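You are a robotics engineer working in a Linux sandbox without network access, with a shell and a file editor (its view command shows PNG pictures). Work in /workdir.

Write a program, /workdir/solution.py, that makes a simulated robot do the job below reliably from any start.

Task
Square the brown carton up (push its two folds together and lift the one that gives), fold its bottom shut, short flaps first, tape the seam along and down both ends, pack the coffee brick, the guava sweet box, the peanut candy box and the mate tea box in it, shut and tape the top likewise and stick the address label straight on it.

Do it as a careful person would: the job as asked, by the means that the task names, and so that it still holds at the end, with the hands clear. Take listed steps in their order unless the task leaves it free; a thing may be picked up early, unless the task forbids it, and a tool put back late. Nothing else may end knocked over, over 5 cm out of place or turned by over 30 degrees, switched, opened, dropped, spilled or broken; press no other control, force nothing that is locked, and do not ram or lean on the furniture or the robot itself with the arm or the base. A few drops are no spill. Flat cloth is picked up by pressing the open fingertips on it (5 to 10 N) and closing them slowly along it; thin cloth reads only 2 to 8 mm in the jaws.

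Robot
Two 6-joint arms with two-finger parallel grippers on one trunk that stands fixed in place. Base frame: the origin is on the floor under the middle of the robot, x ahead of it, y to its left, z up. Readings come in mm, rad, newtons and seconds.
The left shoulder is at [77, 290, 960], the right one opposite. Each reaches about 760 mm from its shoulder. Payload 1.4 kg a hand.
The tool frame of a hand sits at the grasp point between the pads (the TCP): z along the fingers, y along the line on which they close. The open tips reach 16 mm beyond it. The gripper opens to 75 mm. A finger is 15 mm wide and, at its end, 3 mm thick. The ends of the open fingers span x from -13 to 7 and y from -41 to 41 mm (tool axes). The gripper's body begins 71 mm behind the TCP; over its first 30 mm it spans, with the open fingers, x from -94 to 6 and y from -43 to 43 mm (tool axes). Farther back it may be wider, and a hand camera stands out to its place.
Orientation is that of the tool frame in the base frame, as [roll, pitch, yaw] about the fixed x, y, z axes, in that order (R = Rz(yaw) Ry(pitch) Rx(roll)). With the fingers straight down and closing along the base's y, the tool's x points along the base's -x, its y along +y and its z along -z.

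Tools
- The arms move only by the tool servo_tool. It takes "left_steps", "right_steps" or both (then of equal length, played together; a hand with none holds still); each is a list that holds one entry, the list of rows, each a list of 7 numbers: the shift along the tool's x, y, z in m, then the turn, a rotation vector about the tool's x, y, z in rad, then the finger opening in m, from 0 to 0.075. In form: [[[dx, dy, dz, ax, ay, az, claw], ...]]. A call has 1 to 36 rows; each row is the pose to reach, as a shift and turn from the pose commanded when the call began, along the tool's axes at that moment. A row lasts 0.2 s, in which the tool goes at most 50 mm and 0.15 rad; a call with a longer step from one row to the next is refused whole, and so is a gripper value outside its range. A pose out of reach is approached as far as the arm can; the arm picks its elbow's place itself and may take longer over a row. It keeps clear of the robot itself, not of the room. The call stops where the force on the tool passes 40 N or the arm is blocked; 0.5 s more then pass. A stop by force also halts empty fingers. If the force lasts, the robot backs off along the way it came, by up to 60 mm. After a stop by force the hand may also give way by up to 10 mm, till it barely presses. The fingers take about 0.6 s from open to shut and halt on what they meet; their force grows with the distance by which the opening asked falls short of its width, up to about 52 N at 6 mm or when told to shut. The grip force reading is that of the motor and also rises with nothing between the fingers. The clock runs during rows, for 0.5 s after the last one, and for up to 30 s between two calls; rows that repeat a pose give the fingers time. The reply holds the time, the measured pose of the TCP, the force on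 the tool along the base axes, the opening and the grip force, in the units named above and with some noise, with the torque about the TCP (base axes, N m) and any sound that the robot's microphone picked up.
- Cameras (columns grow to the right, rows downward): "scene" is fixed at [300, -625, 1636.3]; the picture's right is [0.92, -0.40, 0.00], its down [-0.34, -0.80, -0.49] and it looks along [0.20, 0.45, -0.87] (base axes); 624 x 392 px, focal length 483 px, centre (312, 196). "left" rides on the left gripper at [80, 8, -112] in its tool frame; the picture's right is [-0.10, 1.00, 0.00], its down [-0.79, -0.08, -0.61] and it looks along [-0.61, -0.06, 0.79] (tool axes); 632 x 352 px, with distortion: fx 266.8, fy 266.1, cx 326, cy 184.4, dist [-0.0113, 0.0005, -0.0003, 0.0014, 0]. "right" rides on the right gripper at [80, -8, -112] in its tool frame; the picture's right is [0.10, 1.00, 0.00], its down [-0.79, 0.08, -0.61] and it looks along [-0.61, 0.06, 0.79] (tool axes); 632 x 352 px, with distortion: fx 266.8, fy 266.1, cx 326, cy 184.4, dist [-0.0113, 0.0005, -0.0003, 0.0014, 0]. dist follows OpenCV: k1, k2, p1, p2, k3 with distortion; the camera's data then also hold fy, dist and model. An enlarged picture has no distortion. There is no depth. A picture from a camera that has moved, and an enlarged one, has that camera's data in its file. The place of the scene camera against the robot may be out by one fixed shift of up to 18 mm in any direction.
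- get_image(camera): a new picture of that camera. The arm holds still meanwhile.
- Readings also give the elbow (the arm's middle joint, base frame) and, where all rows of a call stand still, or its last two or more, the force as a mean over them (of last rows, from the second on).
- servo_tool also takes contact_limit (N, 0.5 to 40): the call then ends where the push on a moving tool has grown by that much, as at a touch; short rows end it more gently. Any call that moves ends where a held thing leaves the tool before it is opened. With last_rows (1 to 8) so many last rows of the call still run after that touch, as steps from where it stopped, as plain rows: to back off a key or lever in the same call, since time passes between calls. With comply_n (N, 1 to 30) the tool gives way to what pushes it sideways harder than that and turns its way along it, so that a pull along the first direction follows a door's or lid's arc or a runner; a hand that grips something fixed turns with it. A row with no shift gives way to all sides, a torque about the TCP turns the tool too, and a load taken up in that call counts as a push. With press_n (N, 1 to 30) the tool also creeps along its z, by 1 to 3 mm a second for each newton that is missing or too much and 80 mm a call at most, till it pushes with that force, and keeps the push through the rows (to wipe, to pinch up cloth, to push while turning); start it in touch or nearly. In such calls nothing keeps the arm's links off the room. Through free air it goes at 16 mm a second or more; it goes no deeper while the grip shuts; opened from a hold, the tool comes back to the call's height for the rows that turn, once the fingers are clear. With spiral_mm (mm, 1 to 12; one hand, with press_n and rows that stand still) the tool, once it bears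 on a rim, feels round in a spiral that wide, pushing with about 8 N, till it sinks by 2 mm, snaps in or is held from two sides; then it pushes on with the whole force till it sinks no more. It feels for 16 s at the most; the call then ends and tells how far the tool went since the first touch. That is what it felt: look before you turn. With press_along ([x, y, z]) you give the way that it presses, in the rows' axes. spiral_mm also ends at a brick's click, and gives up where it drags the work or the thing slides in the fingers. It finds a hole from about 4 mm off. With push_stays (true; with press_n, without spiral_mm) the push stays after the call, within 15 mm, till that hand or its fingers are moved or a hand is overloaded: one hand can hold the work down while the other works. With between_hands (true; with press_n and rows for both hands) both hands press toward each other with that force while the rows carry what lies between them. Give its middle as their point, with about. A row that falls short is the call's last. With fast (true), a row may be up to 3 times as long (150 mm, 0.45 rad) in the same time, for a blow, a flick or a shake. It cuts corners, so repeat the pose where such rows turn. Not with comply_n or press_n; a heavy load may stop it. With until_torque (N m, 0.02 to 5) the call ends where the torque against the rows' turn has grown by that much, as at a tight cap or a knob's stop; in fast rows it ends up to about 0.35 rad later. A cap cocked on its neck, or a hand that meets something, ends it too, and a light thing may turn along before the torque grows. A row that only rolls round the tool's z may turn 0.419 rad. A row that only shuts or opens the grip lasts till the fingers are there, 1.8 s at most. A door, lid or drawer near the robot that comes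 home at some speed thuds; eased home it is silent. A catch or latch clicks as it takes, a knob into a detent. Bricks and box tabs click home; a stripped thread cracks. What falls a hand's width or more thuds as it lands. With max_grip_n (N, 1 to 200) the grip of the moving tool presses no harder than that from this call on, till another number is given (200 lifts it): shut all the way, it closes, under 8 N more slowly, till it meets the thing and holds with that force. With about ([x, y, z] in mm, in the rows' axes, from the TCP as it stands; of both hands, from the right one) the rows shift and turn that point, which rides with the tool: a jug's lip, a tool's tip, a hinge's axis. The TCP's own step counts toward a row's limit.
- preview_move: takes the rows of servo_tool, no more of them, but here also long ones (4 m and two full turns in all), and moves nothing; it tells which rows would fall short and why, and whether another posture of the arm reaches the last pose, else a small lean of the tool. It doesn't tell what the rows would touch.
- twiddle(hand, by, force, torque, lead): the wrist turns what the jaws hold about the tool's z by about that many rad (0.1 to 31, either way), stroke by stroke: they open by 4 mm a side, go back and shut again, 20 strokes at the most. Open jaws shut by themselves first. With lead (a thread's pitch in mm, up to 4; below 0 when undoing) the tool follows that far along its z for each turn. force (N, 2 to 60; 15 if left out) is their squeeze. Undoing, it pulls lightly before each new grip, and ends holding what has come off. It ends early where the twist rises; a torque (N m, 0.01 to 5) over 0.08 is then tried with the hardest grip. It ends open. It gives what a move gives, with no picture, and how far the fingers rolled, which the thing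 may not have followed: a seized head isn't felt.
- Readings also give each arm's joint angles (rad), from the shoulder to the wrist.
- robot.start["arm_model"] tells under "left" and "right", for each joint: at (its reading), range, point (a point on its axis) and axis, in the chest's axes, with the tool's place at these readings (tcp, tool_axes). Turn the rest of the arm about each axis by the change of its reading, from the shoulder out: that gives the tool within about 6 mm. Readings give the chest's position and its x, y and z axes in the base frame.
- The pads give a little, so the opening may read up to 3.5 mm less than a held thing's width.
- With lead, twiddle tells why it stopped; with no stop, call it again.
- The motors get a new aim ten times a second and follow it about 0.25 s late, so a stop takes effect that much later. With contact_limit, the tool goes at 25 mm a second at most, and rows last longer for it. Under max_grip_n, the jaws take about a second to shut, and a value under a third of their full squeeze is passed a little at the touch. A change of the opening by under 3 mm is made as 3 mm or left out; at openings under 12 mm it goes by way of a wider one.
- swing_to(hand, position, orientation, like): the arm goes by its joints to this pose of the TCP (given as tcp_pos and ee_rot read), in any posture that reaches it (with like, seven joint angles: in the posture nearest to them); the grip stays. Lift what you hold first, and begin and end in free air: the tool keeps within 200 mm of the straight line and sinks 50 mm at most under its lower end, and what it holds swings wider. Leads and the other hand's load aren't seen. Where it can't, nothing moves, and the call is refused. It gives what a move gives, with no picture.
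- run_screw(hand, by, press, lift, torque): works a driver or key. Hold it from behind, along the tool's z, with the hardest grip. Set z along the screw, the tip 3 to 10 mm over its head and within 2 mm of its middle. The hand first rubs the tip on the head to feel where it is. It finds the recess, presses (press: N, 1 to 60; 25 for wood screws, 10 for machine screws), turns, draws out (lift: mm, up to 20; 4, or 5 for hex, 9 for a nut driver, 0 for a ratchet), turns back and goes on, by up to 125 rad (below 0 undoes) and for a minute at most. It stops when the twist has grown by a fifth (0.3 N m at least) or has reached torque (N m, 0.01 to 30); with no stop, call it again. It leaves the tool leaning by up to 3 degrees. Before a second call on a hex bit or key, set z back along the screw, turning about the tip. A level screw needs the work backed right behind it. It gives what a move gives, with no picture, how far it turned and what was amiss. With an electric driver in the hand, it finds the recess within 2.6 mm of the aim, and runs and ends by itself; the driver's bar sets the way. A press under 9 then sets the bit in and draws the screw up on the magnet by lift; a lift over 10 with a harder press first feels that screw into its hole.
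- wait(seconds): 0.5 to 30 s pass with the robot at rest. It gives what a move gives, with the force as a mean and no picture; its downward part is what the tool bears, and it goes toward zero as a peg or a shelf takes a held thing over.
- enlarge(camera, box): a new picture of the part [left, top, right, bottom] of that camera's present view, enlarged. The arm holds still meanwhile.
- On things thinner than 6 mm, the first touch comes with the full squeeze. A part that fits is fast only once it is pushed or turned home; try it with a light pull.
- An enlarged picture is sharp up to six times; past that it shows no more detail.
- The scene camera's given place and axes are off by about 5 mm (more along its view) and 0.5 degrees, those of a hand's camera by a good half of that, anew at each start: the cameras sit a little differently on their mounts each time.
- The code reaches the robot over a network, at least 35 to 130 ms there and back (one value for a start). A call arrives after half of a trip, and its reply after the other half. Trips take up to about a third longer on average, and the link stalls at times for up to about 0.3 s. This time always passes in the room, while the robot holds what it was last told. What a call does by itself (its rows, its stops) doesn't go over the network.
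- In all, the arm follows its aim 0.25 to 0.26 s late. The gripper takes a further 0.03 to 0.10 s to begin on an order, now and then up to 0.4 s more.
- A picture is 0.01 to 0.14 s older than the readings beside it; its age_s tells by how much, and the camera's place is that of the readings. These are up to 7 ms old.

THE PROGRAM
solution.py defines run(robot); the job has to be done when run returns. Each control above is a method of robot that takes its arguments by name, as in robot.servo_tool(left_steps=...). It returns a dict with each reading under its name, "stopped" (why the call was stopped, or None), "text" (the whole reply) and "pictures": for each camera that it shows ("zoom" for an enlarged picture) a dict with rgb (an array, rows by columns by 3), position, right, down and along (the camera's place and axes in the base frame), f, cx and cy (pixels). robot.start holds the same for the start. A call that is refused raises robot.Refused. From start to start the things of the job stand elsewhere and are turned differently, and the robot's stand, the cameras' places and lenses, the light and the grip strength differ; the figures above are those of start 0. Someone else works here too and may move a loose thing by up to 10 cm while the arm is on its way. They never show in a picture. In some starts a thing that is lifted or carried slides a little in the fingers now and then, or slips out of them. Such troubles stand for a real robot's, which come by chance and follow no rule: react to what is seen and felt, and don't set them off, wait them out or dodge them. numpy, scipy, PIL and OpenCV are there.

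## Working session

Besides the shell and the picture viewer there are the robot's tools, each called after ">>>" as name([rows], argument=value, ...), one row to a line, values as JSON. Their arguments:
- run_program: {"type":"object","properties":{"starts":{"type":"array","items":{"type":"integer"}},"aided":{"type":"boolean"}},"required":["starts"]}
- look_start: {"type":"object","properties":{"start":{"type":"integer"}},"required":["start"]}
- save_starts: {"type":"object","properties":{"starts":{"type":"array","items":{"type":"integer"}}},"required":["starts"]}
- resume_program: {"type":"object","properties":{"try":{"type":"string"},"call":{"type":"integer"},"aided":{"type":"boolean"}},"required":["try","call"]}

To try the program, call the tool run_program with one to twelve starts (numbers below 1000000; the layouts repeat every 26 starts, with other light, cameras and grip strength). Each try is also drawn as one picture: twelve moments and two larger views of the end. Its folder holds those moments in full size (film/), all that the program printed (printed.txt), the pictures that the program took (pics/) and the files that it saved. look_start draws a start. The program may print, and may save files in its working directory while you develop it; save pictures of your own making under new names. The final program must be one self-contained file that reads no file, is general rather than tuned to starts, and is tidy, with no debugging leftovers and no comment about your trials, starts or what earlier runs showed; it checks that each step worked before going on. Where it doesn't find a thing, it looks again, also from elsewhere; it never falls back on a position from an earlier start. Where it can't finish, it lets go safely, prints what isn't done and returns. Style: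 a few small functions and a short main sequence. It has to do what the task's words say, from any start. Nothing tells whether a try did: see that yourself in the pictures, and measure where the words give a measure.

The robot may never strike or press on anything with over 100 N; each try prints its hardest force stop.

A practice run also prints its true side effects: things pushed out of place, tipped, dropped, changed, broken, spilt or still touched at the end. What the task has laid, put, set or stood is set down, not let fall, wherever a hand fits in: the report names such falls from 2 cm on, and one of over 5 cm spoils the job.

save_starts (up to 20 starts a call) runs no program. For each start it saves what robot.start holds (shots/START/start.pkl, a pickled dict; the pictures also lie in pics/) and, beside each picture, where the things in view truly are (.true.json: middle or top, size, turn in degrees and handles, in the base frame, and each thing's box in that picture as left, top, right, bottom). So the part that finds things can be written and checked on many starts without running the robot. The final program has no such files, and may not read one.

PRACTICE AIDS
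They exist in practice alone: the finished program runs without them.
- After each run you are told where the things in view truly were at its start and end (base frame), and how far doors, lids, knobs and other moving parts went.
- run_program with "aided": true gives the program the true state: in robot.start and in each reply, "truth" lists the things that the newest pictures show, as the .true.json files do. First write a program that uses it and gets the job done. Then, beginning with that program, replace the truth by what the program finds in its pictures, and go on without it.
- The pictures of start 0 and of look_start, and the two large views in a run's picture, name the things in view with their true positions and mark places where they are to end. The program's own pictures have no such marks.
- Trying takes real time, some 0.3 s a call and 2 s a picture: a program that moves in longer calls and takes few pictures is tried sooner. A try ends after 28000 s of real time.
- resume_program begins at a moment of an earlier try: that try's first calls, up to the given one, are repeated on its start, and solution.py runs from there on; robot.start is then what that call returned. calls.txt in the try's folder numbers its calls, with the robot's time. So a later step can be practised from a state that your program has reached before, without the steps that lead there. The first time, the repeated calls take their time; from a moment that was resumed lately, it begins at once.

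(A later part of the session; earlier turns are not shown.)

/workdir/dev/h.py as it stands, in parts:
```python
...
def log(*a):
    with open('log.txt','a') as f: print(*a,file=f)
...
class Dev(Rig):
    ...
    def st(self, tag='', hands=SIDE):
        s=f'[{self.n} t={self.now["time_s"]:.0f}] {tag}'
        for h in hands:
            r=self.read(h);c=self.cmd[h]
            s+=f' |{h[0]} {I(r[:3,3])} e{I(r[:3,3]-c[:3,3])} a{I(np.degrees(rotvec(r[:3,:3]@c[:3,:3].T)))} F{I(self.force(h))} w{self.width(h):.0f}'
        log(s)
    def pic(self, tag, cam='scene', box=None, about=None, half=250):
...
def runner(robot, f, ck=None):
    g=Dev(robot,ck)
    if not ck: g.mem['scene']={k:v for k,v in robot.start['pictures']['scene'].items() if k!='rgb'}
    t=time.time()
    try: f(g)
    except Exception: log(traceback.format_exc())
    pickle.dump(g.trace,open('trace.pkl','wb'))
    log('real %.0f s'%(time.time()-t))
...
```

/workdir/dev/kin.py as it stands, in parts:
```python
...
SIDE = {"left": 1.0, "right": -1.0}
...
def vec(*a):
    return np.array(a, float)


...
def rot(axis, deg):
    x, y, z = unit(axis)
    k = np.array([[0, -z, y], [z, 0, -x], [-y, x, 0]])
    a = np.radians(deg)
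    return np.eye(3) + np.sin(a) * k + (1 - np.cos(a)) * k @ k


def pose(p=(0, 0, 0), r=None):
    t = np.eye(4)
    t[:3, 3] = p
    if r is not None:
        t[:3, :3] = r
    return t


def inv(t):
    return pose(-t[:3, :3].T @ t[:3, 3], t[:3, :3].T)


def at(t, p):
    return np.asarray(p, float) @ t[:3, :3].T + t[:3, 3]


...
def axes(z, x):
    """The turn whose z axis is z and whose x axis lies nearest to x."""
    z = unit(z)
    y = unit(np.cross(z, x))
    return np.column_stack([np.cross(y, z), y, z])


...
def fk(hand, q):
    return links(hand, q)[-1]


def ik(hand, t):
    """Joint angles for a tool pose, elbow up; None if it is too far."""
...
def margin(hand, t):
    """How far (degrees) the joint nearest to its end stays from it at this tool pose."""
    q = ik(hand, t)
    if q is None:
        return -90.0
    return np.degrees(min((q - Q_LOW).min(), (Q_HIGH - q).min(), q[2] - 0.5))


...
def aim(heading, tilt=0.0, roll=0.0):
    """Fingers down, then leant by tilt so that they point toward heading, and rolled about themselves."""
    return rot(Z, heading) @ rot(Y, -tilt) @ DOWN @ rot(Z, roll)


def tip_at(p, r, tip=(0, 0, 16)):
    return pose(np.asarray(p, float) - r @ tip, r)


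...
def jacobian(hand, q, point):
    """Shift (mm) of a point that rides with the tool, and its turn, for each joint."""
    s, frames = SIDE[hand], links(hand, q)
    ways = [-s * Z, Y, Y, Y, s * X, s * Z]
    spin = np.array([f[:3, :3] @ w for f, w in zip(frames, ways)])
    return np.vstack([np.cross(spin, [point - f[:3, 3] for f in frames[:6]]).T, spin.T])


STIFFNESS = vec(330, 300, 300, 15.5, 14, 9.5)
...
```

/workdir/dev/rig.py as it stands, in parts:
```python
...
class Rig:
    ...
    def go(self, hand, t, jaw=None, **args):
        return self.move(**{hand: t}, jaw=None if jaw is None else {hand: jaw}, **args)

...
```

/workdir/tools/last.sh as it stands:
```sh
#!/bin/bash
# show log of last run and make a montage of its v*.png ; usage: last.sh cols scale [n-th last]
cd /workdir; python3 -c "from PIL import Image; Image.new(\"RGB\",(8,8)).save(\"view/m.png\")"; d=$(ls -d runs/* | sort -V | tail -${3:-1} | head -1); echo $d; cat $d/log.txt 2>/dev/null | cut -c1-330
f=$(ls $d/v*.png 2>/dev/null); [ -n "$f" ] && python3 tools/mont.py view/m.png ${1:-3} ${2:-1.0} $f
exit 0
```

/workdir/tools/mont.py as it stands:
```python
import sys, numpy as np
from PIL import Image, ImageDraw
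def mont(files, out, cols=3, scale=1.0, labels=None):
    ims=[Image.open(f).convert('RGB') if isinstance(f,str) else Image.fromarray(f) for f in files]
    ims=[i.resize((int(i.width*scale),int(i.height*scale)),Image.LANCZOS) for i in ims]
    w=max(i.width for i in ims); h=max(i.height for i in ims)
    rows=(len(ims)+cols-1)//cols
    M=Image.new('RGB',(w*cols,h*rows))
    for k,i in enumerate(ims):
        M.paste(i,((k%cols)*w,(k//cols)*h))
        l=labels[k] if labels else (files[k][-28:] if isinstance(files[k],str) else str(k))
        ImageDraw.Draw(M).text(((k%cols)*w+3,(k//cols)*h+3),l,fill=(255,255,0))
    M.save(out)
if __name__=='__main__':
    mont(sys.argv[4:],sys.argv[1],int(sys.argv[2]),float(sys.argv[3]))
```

>>> resume_program(try="029_start17", call=19, aided=true)

```text
start 17: the program ran to its end; ended at 42 s after 13 calls; force stops 0; side effects: wj carton left is still touched; wj gun is still touched; picture: runs/030_start17/film.png
truly, at the start (base frame, mm): brown carton middle [487.0, -77.0, 742.0], turned -91.0 degrees; coffee brick middle [372.0, 210.0, 764.0], turned -85.0 degrees; brown carton inside top [442.0, -76.0, 818.0], turned -91.0 degrees; guava sweet box middle [378.0, 110.0, 761.0], turned -90.0 degrees; peanut candy box middle [458.0, 214.0, 763.0], turned -88.0 degrees; mate tea box middle [464.0, 115.0, 764.0], turned -84.0 degrees; address label middle [576.0, 105.0, 815.0], turned -91.0 degrees; pantry tray middle [418.0, 162.0, 746.0], turned -87.0 degrees; brown carton left bottom flap middle [403.0, -50.0, 748.0], turned to 0.0 degrees (shut 90.0, open 0.0); brown carton front bottom flap middle [398.0, -75.0, 742.0], turned to 0.0 degrees (shut 90.0, open 0.0); label feeder middle [609.0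, 105.0, 777.0], turned -91.0 degrees; brown carton left wall middle [487.0, -52.0, 748.0], turned to 2.0 degrees (shut 90.0, open 0.0); brown carton back bottom flap middle [395.0, -225.0, 751.0], turned to 0.0 degrees (shut 90.0, open 0.0); brown carton right bottom flap middle [398.0, -250.0, 744.0], turned to -0.0 degrees (shut 90.0, open 0.0); brown carton left top flap middle [572.0, -54.0, 748.0], turned to 0.0 degrees (shut 90.0, open 0.0); brown carton back wall middle [484.0, -227.0, 751.0], turned to 178.0 degrees (shut 90.0, open 0.0)
truly, at the end (base frame, mm): brown carton middle [488.0, -77.0, 742.0], turned -91.0 degrees; coffee brick middle [372.0, 210.0, 764.0], turned -85.0 degrees; brown carton inside top [443.0, -76.0, 818.0], turned -91.0 degrees; guava sweet box middle [378.0, 110.0, 761.0], turned -90.0 degrees; peanut candy box middle [458.0, 214.0, 763.0], turned -88.0 degrees; mate tea box middle [464.0, 115.0, 764.0], turned -84.0 degrees; address label middle [576.0, 105.0, 815.0], turned -91.0 degrees; brown carton left wall middle [488.0, -52.0, 748.0], turned to 2.0 degrees (shut 90.0, open 0.0); brown carton left bottom flap middle [403.0, -50.0, 748.0], turned to 0.0 degrees (shut 90.0, open 0.0); brown carton front bottom flap middle [399.0, -75.0, 742.0], turned to 0.0 degrees (shut 90.0, open 0.0); red tape gun middle [420.0, -238.0, 944.0], turned -7.0 degrees; brown carton left top flap middle [573.0, -54.0, 748.0], turned to 0.0 degrees (shut 90.0, open 0.0); brown carton front top flap middle [577.0, -80.0, 742.0], turned to 0.0 degrees (shut 90.0, open 0.0); brown carton back wall middle [484.0, -227.0, 751.0], turned to 178.0 degrees (shut 90.0, open 0.0); brown carton back bottom flap middle [395.0, -225.0, 751.0], turned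 to 0.5 degrees (shut 90.0, open 0.0); pantry tray middle [418.0, 162.0, 746.0], turned -87.0 degrees
truly, parts that move: brown carton left bottom flap turns from 90 (shut) to 0 (open) degrees: 0 at the start, 0 to 0 on the way, 0 at the end; brown carton front bottom flap turns from 90 (shut) to 0 (open) degrees: 0 at the start, 0 to 0 on the way, 0 at the end; brown carton left wall turns from 90 (shut) to 0 (open) degrees: 2 at the start, 2 to 2 on the way, 2 at the end; brown carton back bottom flap turns from 90 (shut) to 0 (open) degrees: 0 at the start, 0 to 0.5 on the way, 0.5 at the end; brown carton right bottom flap turns from 90 (shut) to 0 (open) degrees: -0 at the start, -0 to -0 on the way, -0 at the end; brown carton left top flap turns from 90 (shut) to 0 (open) degrees: 0 at the start, 0 to 0 on the way, 0 at the end; brown carton back wall turns from 90 (shut) to 0 (open) degrees: 178 at the start, 178 to 178 on the way, 178 at the end; brown carton right wall turns from 90 (shut) to 0 (open) degrees: 2 at the start, 2 to 2 on the way, 2 at the end
```

```bash
cd /workdir && tools/last.sh 2 1.0
```

```text
runs/030_start17
[22 t=31] a |r (533,-230,1002) e(3,-5,-14) a(-4,0,-1) F(-3,1,-4) w22
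    [562.0, -239.0, 946.0] [783.0, 1109.0] -8.0 89 ['red tape gun']
[24 t=34] b |r (527,-229,968) e(-2,0,0) a(0,1,0) F(0,-1,3) w22
    [556.0, -236.0, 912.0] [751.0, 1074.0] -3.0 90 ['red tape gun']
CHECKPOINT gun2: try 030_start17 call 25
[26 t=36] c |r (479,-228,968) e(0,1,1) a(1,1,0) F(2,-1,1) w22
    [510.0, -233.0, 913.0] [751.0, 1075.0] 4.0 91 ['red tape gun']
[28 t=39] d |r (409,-228,967) e(0,1,0) a(1,1,0) F(2,-1,0) w22
    [439.0, -234.0, 913.0] [750.0, 1075.0] 3.0 91 ['red tape gun']
CHECKPOINT gun3: try 030_start17 call 29
[30 t=41] e |r (390,-230,1000) e(-1,-5,-14) a(-4,2,0) F(1,-1,-4) w22
    [420.0, -238.0, 944.0] [782.0, 1106.0] -7.0 89 ['red tape gun']
real 33 s
```

View /workdir/view/m.png

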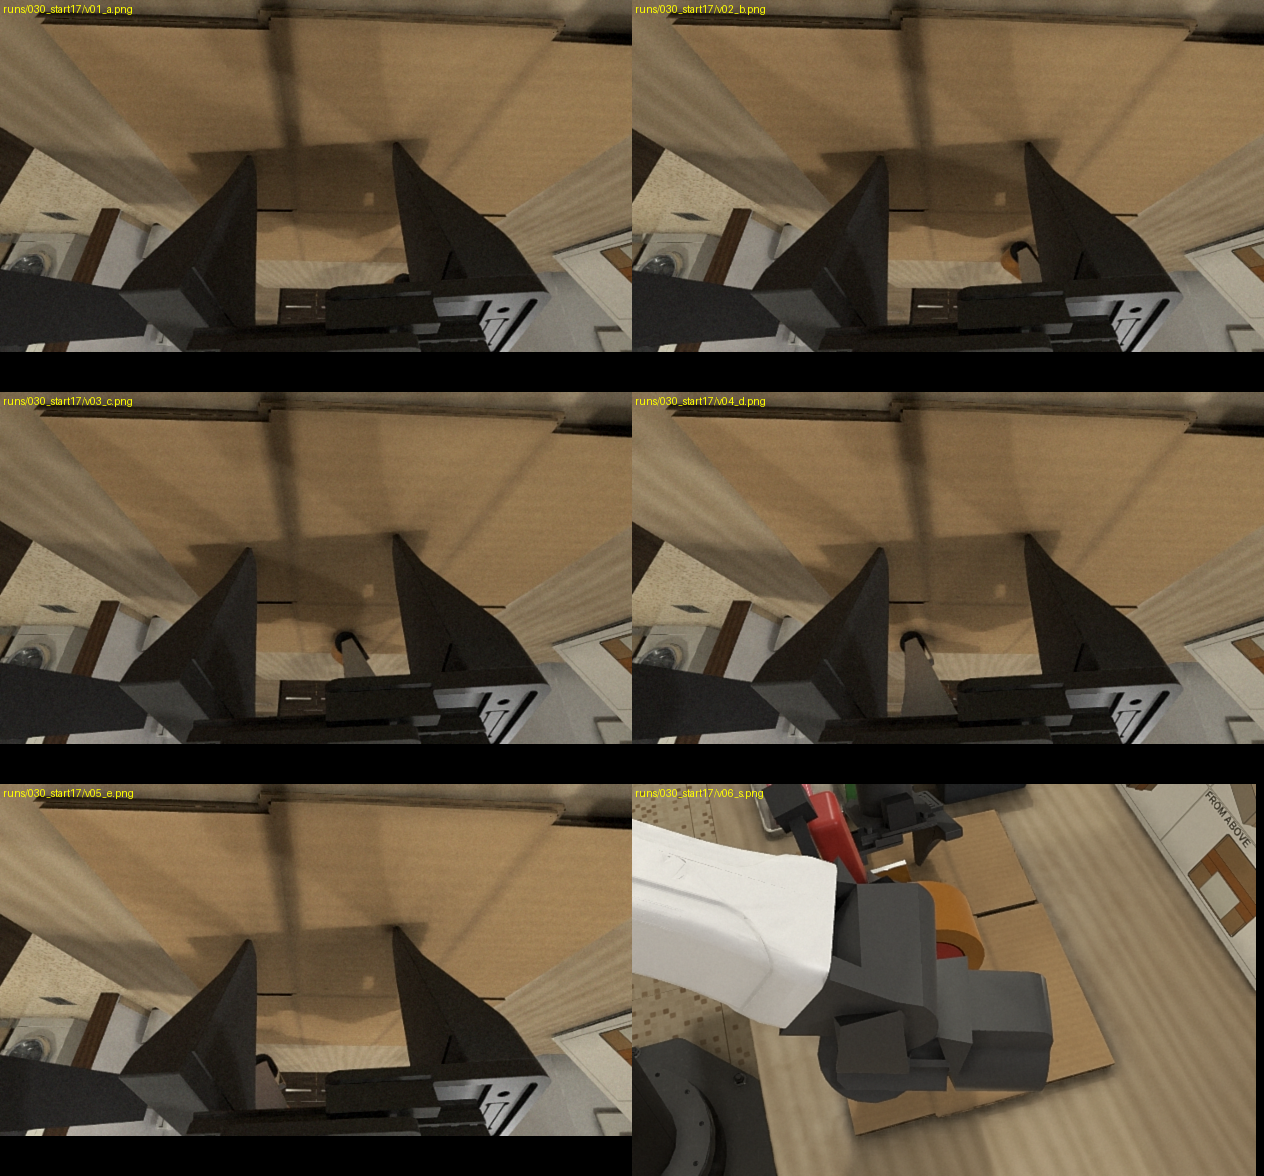

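```bash
cd /workdir && cat > solution.py <<'E'
import sys; sys.path.insert(0,'/workdir/dev')
from h import *
ROLLER=vec(141,-50,0)
def main(g):
    H=g.mem['hold']; D=axes(-Y,-Z)
    def hand(p,gam,F=(0,0,0)):
        T=pose(p,rot(Y,gam)@D)@pose(-ROLLER)@inv(H)
        q=ik('right',T); tau=jacobian('right',q,at(T@H,(30,0,0)))[:3].T@(Z*5)+jacobian('right',q,vec(*p))[:3].T@vec(*F)
        return fk('right',q+tau/1000/STIFFNESS)
    def tell(tag):
        g.st(tag,['right']); g.pic(tag,'left',box=[246,180,466,320]); t=g.truth['red tape gun']; log('   ',t['centre'],t['foot_top_z'],t['yaw'],t['tilt'],[k for k in g.truth if 'tape' in k])
    g.go('right',hand((550,-230,763,),-15,-Z*15),speed=30); tell('b')
    g.go('right',hand((430,-230,763),-15,-Z*15),speed=40); tell('c')
    g.go('right',hand((520,-230,763),-15,-Z*15),speed=40); tell('d')
    g.go('right',hand((520,-230,763),-50,-Z*12),speed=40,spin=20); tell('e')
    g.go('right',hand((450,-230,763),-50,-Z*12),speed=40); tell('f')
    g.go('right',hand((450,-230,800),-30),speed=40); tell('g')
def run(robot): runner(robot,main,'gun2')
E
python3 tools/dry.py 17 gun2
```

```text
dry ok, sim time 18
```

>>> resume_program(try="030_start17", call=25, aided=true)

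```text
start 17: the program ran to its end; ended at 54 s after 12 calls; force stops 0; side effects: wj carton left is still touched; wj gun is still touched; picture: runs/031_start17/film.png
truly, at the start (base frame, mm): brown carton middle [487.0, -77.0, 742.0], turned -91.0 degrees; coffee brick middle [372.0, 210.0, 764.0], turned -85.0 degrees; brown carton inside top [442.0, -76.0, 818.0], turned -91.0 degrees; guava sweet box middle [378.0, 110.0, 761.0], turned -90.0 degrees; peanut candy box middle [458.0, 214.0, 763.0], turned -88.0 degrees; mate tea box middle [464.0, 115.0, 764.0], turned -84.0 degrees; address label middle [576.0, 105.0, 815.0], turned -91.0 degrees; pantry tray middle [418.0, 162.0, 746.0], turned -87.0 degrees; brown carton left bottom flap middle [403.0, -50.0, 748.0], turned to 0.0 degrees (shut 90.0, open 0.0); brown carton front bottom flap middle [398.0, -75.0, 742.0], turned to 0.0 degrees (shut 90.0, open 0.0); label feeder middle [609.0, 105.0, 777.0], turned -91.0 degrees; brown carton left wall middle [487.0, -52.0, 748.0], turned to 2.0 degrees (shut 90.0, open 0.0); brown carton back bottom flap middle [395.0, -225.0, 751.0], turned to 0.0 degrees (shut 90.0, open 0.0); brown carton right bottom flap middle [398.0, -250.0, 744.0], turned to -0.0 degrees (shut 90.0, open 0.0); brown carton left top flap middle [572.0, -54.0, 748.0], turned to 0.0 degrees (shut 90.0, open 0.0); brown carton back wall middle [484.0, -227.0, 751.0], turned to 178.0 degrees (shut 90.0, open 0.0)
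truly, at the end (base frame, mm): brown carton middle [488.0, -78.0, 742.0], turned -92.0 degrees; coffee brick middle [372.0, 210.0, 764.0], turned -85.0 degrees; brown carton inside top [444.0, -76.0, 818.0], turned -92.0 degrees; guava sweet box middle [378.0, 110.0, 761.0], turned -90.0 degrees; peanut candy box middle [458.0, 214.0, 763.0], turned -88.0 degrees; mate tea box middle [464.0, 115.0, 764.0], turned -84.0 degrees; address label middle [576.0, 105.0, 815.0], turned -91.0 degrees; brown carton left wall middle [489.0, -52.0, 748.0], turned to 2.0 degrees (shut 90.0, open 0.0); brown carton left bottom flap middle [404.0, -50.0, 748.0], turned to 0.0 degrees (shut 90.0, open 0.0); brown carton front bottom flap middle [399.0, -75.0, 742.0], turned to 0.0 degrees (shut 90.0, open 0.0); red tape gun middle [423.0, -236.0, 950.0], turned 1.0 degrees; brown carton left top flap middle [574.0, -55.0, 748.0], turned to 0.0 degrees (shut 90.0, open 0.0); brown carton front top flap middle [577.0, -80.0, 742.0], turned to 0.1 degrees (shut 90.0, open 0.0); brown carton back wall middle [484.0, -227.0, 751.0], turned to 178.0 degrees (shut 90.0, open 0.0); brown carton back bottom flap middle [395.0, -225.0, 751.0], turned to 0.5 degrees (shut 90.0, open 0.0); pantry tray middle [418.0, 162.0, 746.0], turned -87.0 degrees
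truly, parts that move: brown carton left bottom flap turns from 90 (shut) to 0 (open) degrees: 0 at the start, 0 to 0 on the way, 0 at the end; brown carton front bottom flap turns from 90 (shut) to 0 (open) degrees: 0 at the start, 0 to 0 on the way, 0 at the end; brown carton left wall turns from 90 (shut) to 0 (open) degrees: 2 at the start, 2 to 2 on the way, 2 at the end; brown carton back bottom flap turns from 90 (shut) to 0 (open) degrees: 0 at the start, 0 to 0.5 on the way, 0.5 at the end; brown carton right bottom flap turns from 90 (shut) to 0 (open) degrees: -0 at the start, -0.1 to -0 on the way, -0.1 at the end; brown carton left top flap turns from 90 (shut) to 0 (open) degrees: 0 at the start, 0 to 0 on the way, 0 at the end; brown carton back wall turns from 90 (shut) to 0 (open) degrees: 178 at the start, 178 to 178 on the way, 178 at the end; brown carton front top flap turns from 90 (shut) to 0 (open) degrees: 0 at the start, 0 to 0.1 on the way, 0.1 at the end
```

```bash
cd /workdir && tools/last.sh 2 1.0
```

```text
runs/031_start17
[26 t=36] b |r (526,-229,965) e(1,8,25) a(6,-1,0) F(2,-2,14) w22
    [557.0, -236.0, 913.0] [751.0, 1075.0] 4.0 91 ['red tape gun']
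[28 t=40] c |r (412,-229,965) e(7,8,22) a(7,-3,-1) F(2,0,9) w22
    [446.0, -234.0, 914.0] [750.0, 1077.0] 4.0 91 ['red tape gun']
[30 t=43] d |r (490,-227,964) e(-5,10,24) a(7,4,-2) F(-4,-1,12) w22
    [515.0, -234.0, 910.0] [751.0, 1068.0] 16.0 92 ['red tape gun']
[32 t=47] e |r (381,-224,922) e(1,7,26) a(5,-9,5) F(0,1,8) w22
    [439.0, -226.0, 900.0] [746.0, 1055.0] 6.0 97 ['red tape gun']
[34 t=50] f |r (322,-230,916) e(13,0,18) a(1,-12,3) F(2,0,6) w22
    [381.0, -239.0, 896.0] [747.0, 1046.0] 0.0 92 ['red tape gun']
[36 t=54] g |r (378,-228,992) e(-1,-3,-10) a(-3,1,-1) F(-2,0,-4) w22
    [423.0, -237.0, 950.0] [784.0, 1115.0] 1.0 92 ['red tape gun']
real 33 s
```

View /workdir/view/m.png

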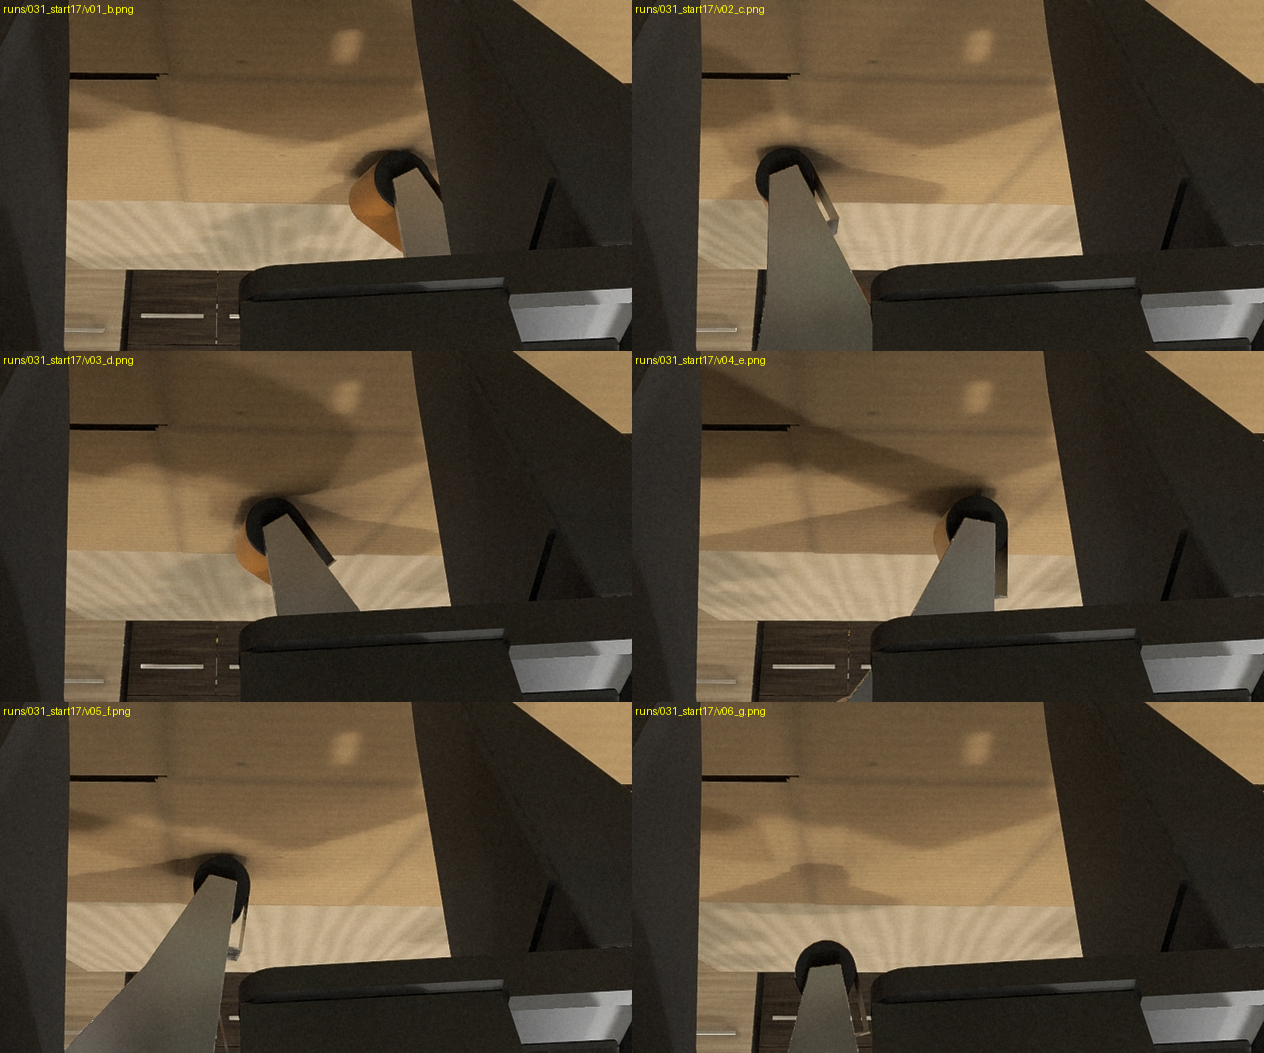

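```bash
cd /workdir && cat > solution.py <<'E'
import sys; sys.path.insert(0,'/workdir/dev')
from h import *
ROLLER=vec(141,-50,0)
def main(g):
    H=g.mem['hold']; D=axes(-Y,-Z)
    def hand(p,gam,F=(0,0,0)):
        T=pose(p,rot(Y,gam)@D)@pose(-ROLLER)@inv(H)
        q=ik('right',T); tau=jacobian('right',q,at(T@H,(30,0,0)))[:3].T@(Z*5)+jacobian('right',q,vec(*p))[:3].T@vec(*F)
        return fk('right',q+tau/1000/STIFFNESS)
    def tell(tag):
        g.st(tag,['right']); g.pic(tag,'left',box=[176,90,476,280]); t=g.truth['red tape gun']; log('   ',t['centre'],t['foot_top_z'],t['yaw'],t['tilt'],[k for k in g.truth if 'tape' in k])
    R=aim(-90,20); cam=vec(470,170,900); g.go('left',pose(cam-R@vec(80,8,-112)+Z*60,R))
    g.go('right',hand((520,-48,800),-15)); tell('a')
    g.go('right',hand((520,-48,760,),-15,-Z*12),speed=30); tell('b')
    g.go('right',hand((470,-48,760),-15,-Z*12),speed=30); tell('c')
    g.go('right',hand((420,-48,760),-15,-Z*12),speed=30); tell('d')
    g.go('right',hand((400,-48,800),-15),speed=40); tell('g'); g.pic('s',about=(480,-100,760),half=200)
def run(robot): runner(robot,main,'gun1')
E
python3 tools/dry.py 17 gun1
```

```text
dry ok, sim time 14
```

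>>> resume_program(try="029_start17", call=19, aided=true)

```text
start 17: the program ran to its end; ended at 41 s after 12 calls; force stops 0; side effects: wj gun is still touched; picture: runs/032_start17/film.png
truly, at the start (base frame, mm): brown carton middle [487.0, -77.0, 742.0], turned -91.0 degrees; coffee brick middle [372.0, 210.0, 764.0], turned -85.0 degrees; brown carton inside top [442.0, -76.0, 818.0], turned -91.0 degrees; guava sweet box middle [378.0, 110.0, 761.0], turned -90.0 degrees; peanut candy box middle [458.0, 214.0, 763.0], turned -88.0 degrees; mate tea box middle [464.0, 115.0, 764.0], turned -84.0 degrees; address label middle [576.0, 105.0, 815.0], turned -91.0 degrees; pantry tray middle [418.0, 162.0, 746.0], turned -87.0 degrees; brown carton left bottom flap middle [403.0, -50.0, 748.0], turned to 0.0 degrees (shut 90.0, open 0.0); brown carton front bottom flap middle [398.0, -75.0, 742.0], turned to 0.0 degrees (shut 90.0, open 0.0); label feeder middle [609.0, 105.0, 777.0], turned -91.0 degrees; brown carton left wall middle [487.0, -52.0, 748.0], turned to 2.0 degrees (shut 90.0, open 0.0); brown carton back bottom flap middle [395.0, -225.0, 751.0], turned to 0.0 degrees (shut 90.0, open 0.0); brown carton right bottom flap middle [398.0, -250.0, 744.0], turned to -0.0 degrees (shut 90.0, open 0.0); brown carton left top flap middle [572.0, -54.0, 748.0], turned to 0.0 degrees (shut 90.0, open 0.0); brown carton back wall middle [484.0, -227.0, 751.0], turned to 178.0 degrees (shut 90.0, open 0.0)
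truly, at the end (base frame, mm): coffee brick middle [372.0, 210.0, 764.0], turned -85.0 degrees; brown carton inside top [442.0, -76.0, 819.0], turned -91.0 degrees; guava sweet box middle [378.0, 110.0, 761.0], turned -90.0 degrees; address label middle [576.0, 105.0, 815.0], turned -91.0 degrees; red tape gun middle [412.0, -55.0, 945.0], turned -5.0 degrees; brown carton left wall middle [487.0, -52.0, 748.0], turned to 2.0 degrees (shut 90.0, open 0.0); pantry tray middle [418.0, 162.0, 746.0], turned -87.0 degrees; brown carton left bottom flap middle [403.0, -50.0, 748.0], turned to 0.4 degrees (shut 90.0, open 0.0); label feeder middle [609.0, 105.0, 777.0], turned -91.0 degrees; brown carton front bottom flap middle [398.0, -75.0, 742.0], turned to -0.0 degrees (shut 90.0, open 0.0); brown carton left top flap middle [572.0, -54.0, 748.0], turned to 0.0 degrees (shut 90.0, open 0.0); brown carton front top flap middle [576.0, -79.0, 742.0], turned to 0.0 degrees (shut 90.0, open 0.0); brown carton back bottom flap middle [395.0, -225.0, 751.0], turned to 0.0 degrees (shut 90.0, open 0.0); brown carton back wall middle [484.0, -227.0, 751.0], turned to 178.0 degrees (shut 90.0, open 0.0); brown carton right bottom flap middle [398.0, -250.0, 744.0], turned to -0.0 degrees (shut 90.0, open 0.0); brown carton back top flap middle [572.0, -229.0, 751.0], turned to 0.0 degrees (shut 90.0, open 0.0)
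truly, parts that move: brown carton left bottom flap turns from 90 (shut) to 0 (open) degrees: 0 at the start, 0 to 0.4 on the way, 0.4 at the end; brown carton front bottom flap turns from 90 (shut) to 0 (open) degrees: 0 at the start, 0 to 0 on the way, -0 at the end; brown carton left wall turns from 90 (shut) to 0 (open) degrees: 2 at the start, 2 to 2 on the way, 2 at the end; brown carton back bottom flap turns from 90 (shut) to 0 (open) degrees: 0 at the start, 0 to 0 on the way, 0 at the end; brown carton right bottom flap turns from 90 (shut) to 0 (open) degrees: -0 at the start, -0 to -0 on the way, -0 at the end; brown carton left top flap turns from 90 (shut) to 0 (open) degrees: 0 at the start, 0 to 0 on the way, 0 at the end; brown carton back wall turns from 90 (shut) to 0 (open) degrees: 178 at the start, 178 to 178 on the way, 178 at the end; brown carton front top flap turns from 90 (shut) to 0 (open) degrees: 0 at the start, 0 to 0 on the way, 0 at the end
```

```bash
cd /workdir && tools/last.sh 2 1.0
```

```text
runs/032_start17
[21 t=28] a |r (497,-45,1009) e(-3,-3,-8) a(-2,1,0) F(-3,0,-5) w22
    [528.0, -49.0, 953.0] [790.0, 1116.0] 3.0 91 ['red tape gun']
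[23 t=32] b |r (495,-46,963) e(-1,7,20) a(4,-1,1) F(0,-1,10) w22
    [524.0, -50.0, 910.0] [748.0, 1072.0] 4.0 91 ['red tape gun']
[25 t=34] c |r (450,-45,963) e(5,8,19) a(5,-4,2) F(2,1,8) w22
    [484.0, -51.0, 912.0] [748.0, 1075.0] 5.0 92 ['red tape gun']
[27 t=37] d |r (399,-46,963) e(4,8,19) a(4,-4,2) F(3,1,6) w22
    [432.0, -51.0, 911.0] [748.0, 1075.0] 2.0 91 ['red tape gun']
[29 t=40] g |r (380,-47,1000) e(0,-4,-16) a(-3,2,-2) F(0,0,-5) w22
    [412.0, -55.0, 945.0] [783.0, 1108.0] -5.0 90 ['red tape gun']
real 26 s
```

View /workdir/view/m.png

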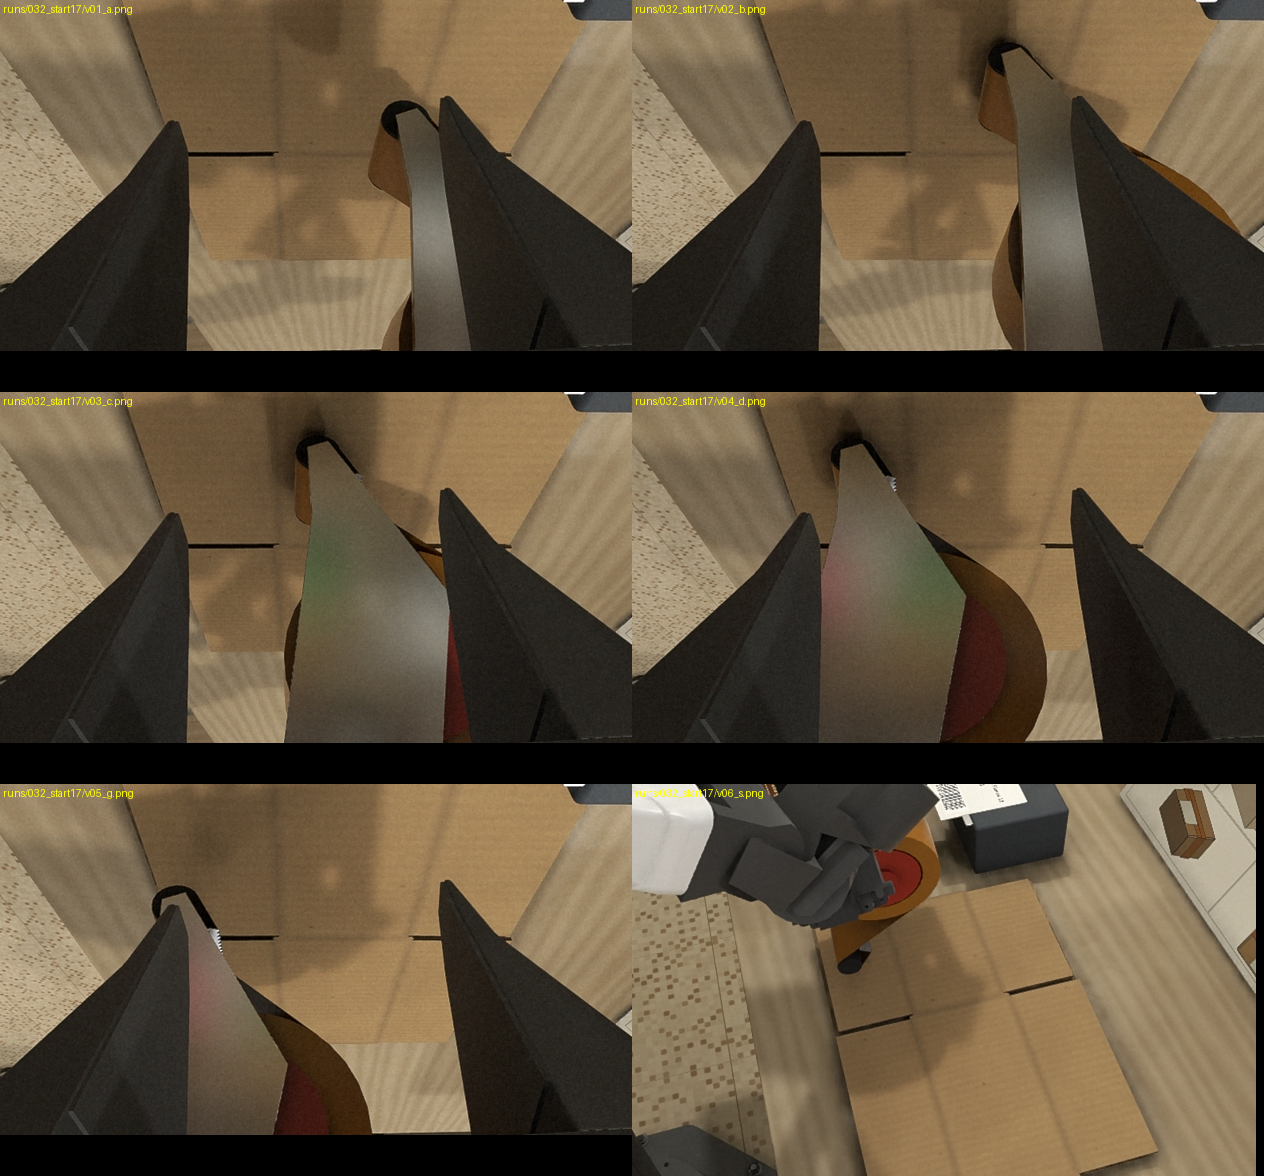

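```bash
cd /workdir
cat tools/lay.py; python3 tools/lay.py; ls view
```

```text
import json,sys
sys.path.insert(0,'/workdir/dev')
from kin import *
for n in range(26):
    T={}
    for c in ('scene','left','right'):
        for t in json.load(open(f'shots/{n}/pics/000_{c}.true.json'))['things']: T[t['name']]=t
    c=T.get('brown carton'); s=f'{n:2d} '
    if c:
        C=pose(c['centre'],rot(Z,c['yaw'])); s+=f"C{c['centre'][:2]} y{c['yaw']} L{at(C,(-100,0,0))[:2].round()} R{at(C,(250,0,0))[:2].round()}"
    for k in T:
        if any(w in k for w in('gun','tray','label')) and 'centre' in T[k]: s+=f" {k.split()[-1]}{[int(x) for x in T[k]['centre'][:2]]}y{int(T[k].get('yaw',0))}"
    print(s)
 0 C[520.0, -203.0] y-100.0 L[ 537. -105.] R[ 477. -449.] label[611, 29]y-99 tray[434, 110]y91
 1 C[426.0, -95.0] y-87.0 L[421.   5.] R[ 439. -345.] label[570, 156]y-80 tray[415, 160]y-90
 2 C[431.0, -190.0] y-90.0 L[431. -90.] R[ 431. -440.] label[576, 83]y-113 tray[412, 108]y-96
 3 C[510.0, -150.0] y-90.0 L[510. -50.] R[ 510. -400.] label[622, 100]y-90 tray[451, 147]y-81 feeder[655, 100]y-90
 4 C[481.0, -140.0] y-95.0 L[490. -40.] R[ 459. -389.] label[576, 141]y-85 tray[433, 138]y-90
 5  label[522, 0]y-90
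 6 C[410.0, -250.0] y-90.0 L[ 410. -150.] R[ 410. -500.] label[522, 0]y-90 tray[355, 58]y97
 7  label[527, 51]y-86 tray[369, 60]y-177
 8 C[368.0, -245.0] y-102.0 L[ 389. -147.] R[ 316. -490.] label[526, -43]y-83 gun[451, -576]y-6
 9 C[460.0, -200.0] y-90.0 L[ 460. -100.] R[ 460. -450.] label[572, 50]y-90 tray[420, 37]y87
10 C[394.0, -170.0] y-98.0 L[408. -71.] R[ 359. -418.] label[526, 20]y-90
11 C[398.0, -199.0] y-88.0 L[395. -99.] R[ 407. -449.] label[522, 50]y-90
12 C[474.0, -240.0] y-76.0 L[ 450. -143.] R[ 534. -483.] label[608, 33]y-85 tray[457, 58]y-90
13 C[453.0, -134.0] y-65.0 L[411. -43.] R[ 559. -361.] label[571, 94]y-80 tray[398, 109]y-97
14 C[510.0, -250.0] y-90.0 L[ 510. -150.] R[ 510. -500.] label[622, 0]y-90 tray[465, 10]y-90
15 C[434.0, -167.0] y-65.0 L[392. -76.] R[ 540. -394.] label[560, 72]y-83 tray[406, 109]y-97 feeder[593, 75]y-83
16 C[454.0, -233.0] y-110.0 L[ 488. -139.] R[ 368. -468.] label[562, 61]y-84
17 C[487.0, -77.0] y-91.0 L[489.  23.] R[ 483. -327.] label[576, 105]y-91 tray[418, 162]y-87 feeder[609, 105]y-91
18 C[411.0, -346.0] y20.0 L[ 317. -380.] R[ 646. -260.] label[572, 0]y-90
19 C[415.0, -149.0] y-76.0 L[391. -52.] R[ 475. -392.] label[574, 87]y-86 tray[407, 100]y89
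20 C[459.0, -157.0] y-88.0 L[456. -57.] R[ 468. -407.] label[574, 86]y-79 tray[397, 64]y10
21 C[464.0, -249.0] y-74.0 L[ 436. -153.] R[ 533. -489.] label[574, 8]y-73 tray[413, 107]y-92
22 C[535.0, -241.0] y-89.0 L[ 533. -141.] R[ 539. -491.] label[615, -17]y-93 tray[454, 0]y10
23 C[523.0, -213.0] y-80.0 L[ 506. -115.] R[ 566. -459.] label[625, 72]y-100 tray[451, 21]y-87
24 C[494.0, -153.0] y-81.0 L[478. -54.] R[ 533. -400.] label[624, 117]y-93 tray[479, 114]y-89
25 C[443.0, -193.0] y-105.0 L[469. -96.] R[ 378. -434.] label[568, 34]y-109 tray[411, 61]y-85
m.png
m2.png
n.png
```

```bash
cd /workdir && cat > tools/s_turn.py <<'E'
import sys; sys.path.insert(0,'/workdir/dev')
from kin import *
def hand_pose(h,c,yaw,phi,beta,sign):
    u=rot(Z,yaw)@X; n=u*SIDE[h]; back=np.cross(u,Z)
    s=back*np.cos(np.radians(phi))+Z*np.sin(np.radians(phi)); b=np.radians(beta)
    z=n*np.cos(b)-s*np.sin(b); R=axes(z,sign*s)
    return tip_at(np.array(c)-n*103.5,R)
if __name__=='__main__':
  for yaw in (-120,-105,-90,-75):
   for cx,cy in ((400,-150),(400,-220),(460,-150),(460,-220),(520,-150),(520,-220),(460,-280)):
    s=f'{yaw} ({cx},{cy}) '
    for h in SIDE:
        out=[]
        for beta in (20,30,40,50):
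            for sign in (1,-1):
                m=min(margin(h,hand_pose(h,(cx,cy,z),yaw,phi,beta,sign)) for phi,z in ((0,818),(0,866),(0,905),(30,905),(60,905),(90,905),(90,800)))
                if m>3: out.append(f"{beta}{'+' if sign>0 else '-'}:{m:.0f}")
        s+=f' {h[0].upper()} '+' '.join(out)
    print(s)
E
python3 tools/s_turn.py
```

```text
-120 (400,-150)  L  R 
-120 (400,-220)  L  R 
-120 (460,-150)  L  R 
-120 (460,-220)  L  R 
-120 (520,-150)  L  R 
-120 (520,-220)  L  R 
-120 (460,-280)  L  R 
-105 (400,-150)  L 20+:4 R 
-105 (400,-220)  L  R 
-105 (460,-150)  L 20+:14 30+:10 40+:4 R 
-105 (460,-220)  L 20-:7 30+:4 40+:7 R 
-105 (520,-150)  L  R 
-105 (520,-220)  L  R 
-105 (460,-280)  L  R 
-90 (400,-150)  L  R 
-90 (400,-220)  L  R 
-90 (460,-150)  L  R 
-90 (460,-220)  L  R 
-90 (520,-150)  L  R 
-90 (520,-220)  L 20-:7 30-:6 R 
-90 (460,-280)  L 20-:6 30-:6 40-:7 R 
-75 (400,-150)  L  R 
-75 (400,-220)  L  R 
-75 (460,-150)  L  R 
-75 (460,-220)  L 50-:4 R 
-75 (520,-150)  L  R 
-75 (520,-220)  L 30-:3 40-:6 50-:11 R 
-75 (460,-280)  L 20-:4 30-:7 40-:11 50-:15 R 
```

```bash
cd /workdir && cat > /tmp/a.py <<'E'
import sys; sys.path.insert(0,'/workdir/tools')
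from s_turn import *
print(np.degrees(Q_LOW).round(),np.degrees(Q_HIGH).round())
for yaw,c in((-105,(460,-150)),):
  for h in SIDE:
    for beta in (30,):
      for sign in (1,-1):
        print(h,beta,sign)
        for phi,z in ((0,818),(0,905),(30,905),(60,905),(90,905),(90,800),(120,905),(150,905),(180,905)):
            q=ik(h,hand_pose(h,(*c,z),yaw,phi,beta,sign)); print('  ',phi,z,None if q is None else np.degrees(q).round())
E
python3 /tmp/a.py
```

```text
[-148.  -88.    2.  -88.    2. -118.] [173. 118. 175.  88. 178. 118.]
left 30 1
   0 818 [ 21.  71.  97. -78.  36.  90.]
   0 905 [ 21.  55. 105. -69.  36.  90.]
   30 905 [ 21.  47. 101. -33.  35.  95.]
   60 905 [21. 48. 86.  8. 33. 99.]
   90 905 [ 20.  60.  58.  53.  30. 101.]
   90 800 [ 20.  71.  60.  39.  30. 101.]
   120 905 None
   150 905 None
   180 905 None
left 30 -1
   0 818 [ 29.  66. 116. -93.  44. -90.]
   0 905 [ 29.  48. 124. -81.  44. -90.]
   30 905 [ 28.  32. 119. -39.  42. -80.]
   60 905 [ 27.  34.  95.   6.  37. -73.]
   90 905 [ 25.  55.  50.  58.  32. -70.]
   90 800 [ 25.  62.  62.  39.  32. -70.]
   120 905 None
   150 905 None
   180 905 None
right 30 1
   0 818 [ -22.   66.  137. -113.   23.   90.]
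   0 905 [-22.  42. 146. -98.  23.  90.]
   30 905 [-22.  24. 142. -39.  24.  82.]
   60 905 [-21.  23. 127.  10.  27.  78.]
   90 905 [-21.  32. 109.  49.  30.  79.]
   90 800 [-21.  49. 110.  31.  30.  79.]
   120 905 [-20.  45.  91.  81.  33.  81.]
   150 905 [-20.  59.  76. 109.  34.  86.]
   180 905 [-20.  70.  68. 132.  35.  90.]
right 30 -1
   0 818 [ -13.   74.  151. -134.   32.  -90.]
   0 905 [ -13.   44.  163. -117.   32.  -90.]
   30 905 [-13.   5. 158. -45.  32. -88.]
   60 905 [-13.   4. 135.   9.  31. -87.]
   90 905 [-14.  20. 106.  51.  30. -87.]
   90 800 [-14.  33. 115.  29.  30. -87.]
   120 905 [-14.  44.  75.  89.  29. -88.]
   150 905 [-14.  73.  37. 129.  29. -89.]
   180 905 None
```

```bash
cd /workdir && cat > /tmp/a.py <<'E'
import sys; sys.path.insert(0,'/workdir/tools')
from s_turn import *
for yaw in (-120,-105,-90,-75):
   for cx,cy in ((400,-150),(400,-220),(450,-150),(450,-220),(500,-150),(500,-220),(450,-280)):
    s=f'{yaw} ({cx},{cy}) '
    for h in SIDE:
        out=[]
        for beta in (20,30,40):
            for sign in (1,-1):
                b=max((min(margin(h,hand_pose(h,(cx,cy,z),yaw,phi+p0,beta,sign)) for phi,z in ((0,818),(0,880),(45,905),(90,880),(90,800))),p0) for p0 in range(-10,50,5))
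                if b[0]>5: out.append(f"{beta}{'+' if sign>0 else '-'}@{b[1]}:{b[0]:.0f}")
        s+=f' {h[0].upper()} '+' '.join(out)
    print(s)
E
python3 /tmp/a.py
```

```text
-120 (400,-150)  L  R 20+@45:5
-120 (400,-220)  L  R 20+@40:11 30+@35:15 40+@40:10
-120 (450,-150)  L  R 20+@45:7 30+@45:10 40+@45:10
-120 (450,-220)  L  R 20+@40:14 20-@35:10 30+@35:17 40+@35:13
-120 (500,-150)  L  R 20-@45:9 30+@35:6 30-@45:16 40+@35:6 40-@40:13
-120 (500,-220)  L  R 20+@35:18 20-@35:12 30+@35:16 30-@35:8 40+@30:11
-120 (450,-280)  L  R 20+@25:7 30+@20:15 40+@25:11
-105 (400,-150)  L 20+@40:8 20-@30:15 30+@30:13 30-@20:8 40+@20:14 R 20+@35:10 20-@25:8 30+@25:16 40+@30:13
-105 (400,-220)  L 20-@25:18 30-@15:9 R 30+@20:8 40+@15:12
-105 (450,-150)  L 20+@0:13 20-@15:10 30+@10:16 40+@10:13 R 20+@30:12 20-@25:8 30+@25:17 40+@30:10
-105 (450,-220)  L 20-@10:13 40+@0:6 R 30+@10:10 40+@15:10
-105 (500,-150)  L 20+@-10:14 30+@-5:9 40+@-5:6 R 20+@20:14 20-@25:6 30+@20:15 30-@25:5 40+@25:9
-105 (500,-220)  L 20-@-10:7 R 30+@10:10 40+@15:7
-105 (450,-280)  L 20-@0:13 30-@-5:6 R 
-90 (400,-150)  L 20-@45:15 30-@40:21 40-@35:23 R 30+@15:5 40+@15:9
-90 (400,-220)  L 20-@45:20 30-@40:24 40-@30:24 R 
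-90 (450,-150)  L 20-@35:16 30-@35:22 40-@25:15 R 30+@5:7 40+@10:8
-90 (450,-220)  L 20-@35:22 30-@30:23 40-@15:12 R 
-90 (500,-150)  L 20-@30:18 30-@20:13 R 
-90 (500,-220)  L 20-@30:22 30-@15:14 40-@5:7 R 
-90 (450,-280)  L 20-@35:26 30-@20:19 40-@5:11 R 
-75 (400,-150)  L 20-@45:6 30-@45:21 40-@40:31 R 
-75 (400,-220)  L 20-@45:16 30-@45:30 40-@35:36 R 
-75 (450,-150)  L 20-@45:14 30-@45:25 40-@40:30 R 
-75 (450,-220)  L 20-@45:22 30-@40:30 40-@35:37 R 
-75 (500,-150)  L 20-@45:21 30-@40:26 40-@30:27 R 
-75 (500,-220)  L 20-@45:28 30-@35:31 40-@20:25 R 
-75 (450,-280)  L 20-@45:30 30-@40:37 40-@20:32 R 
```

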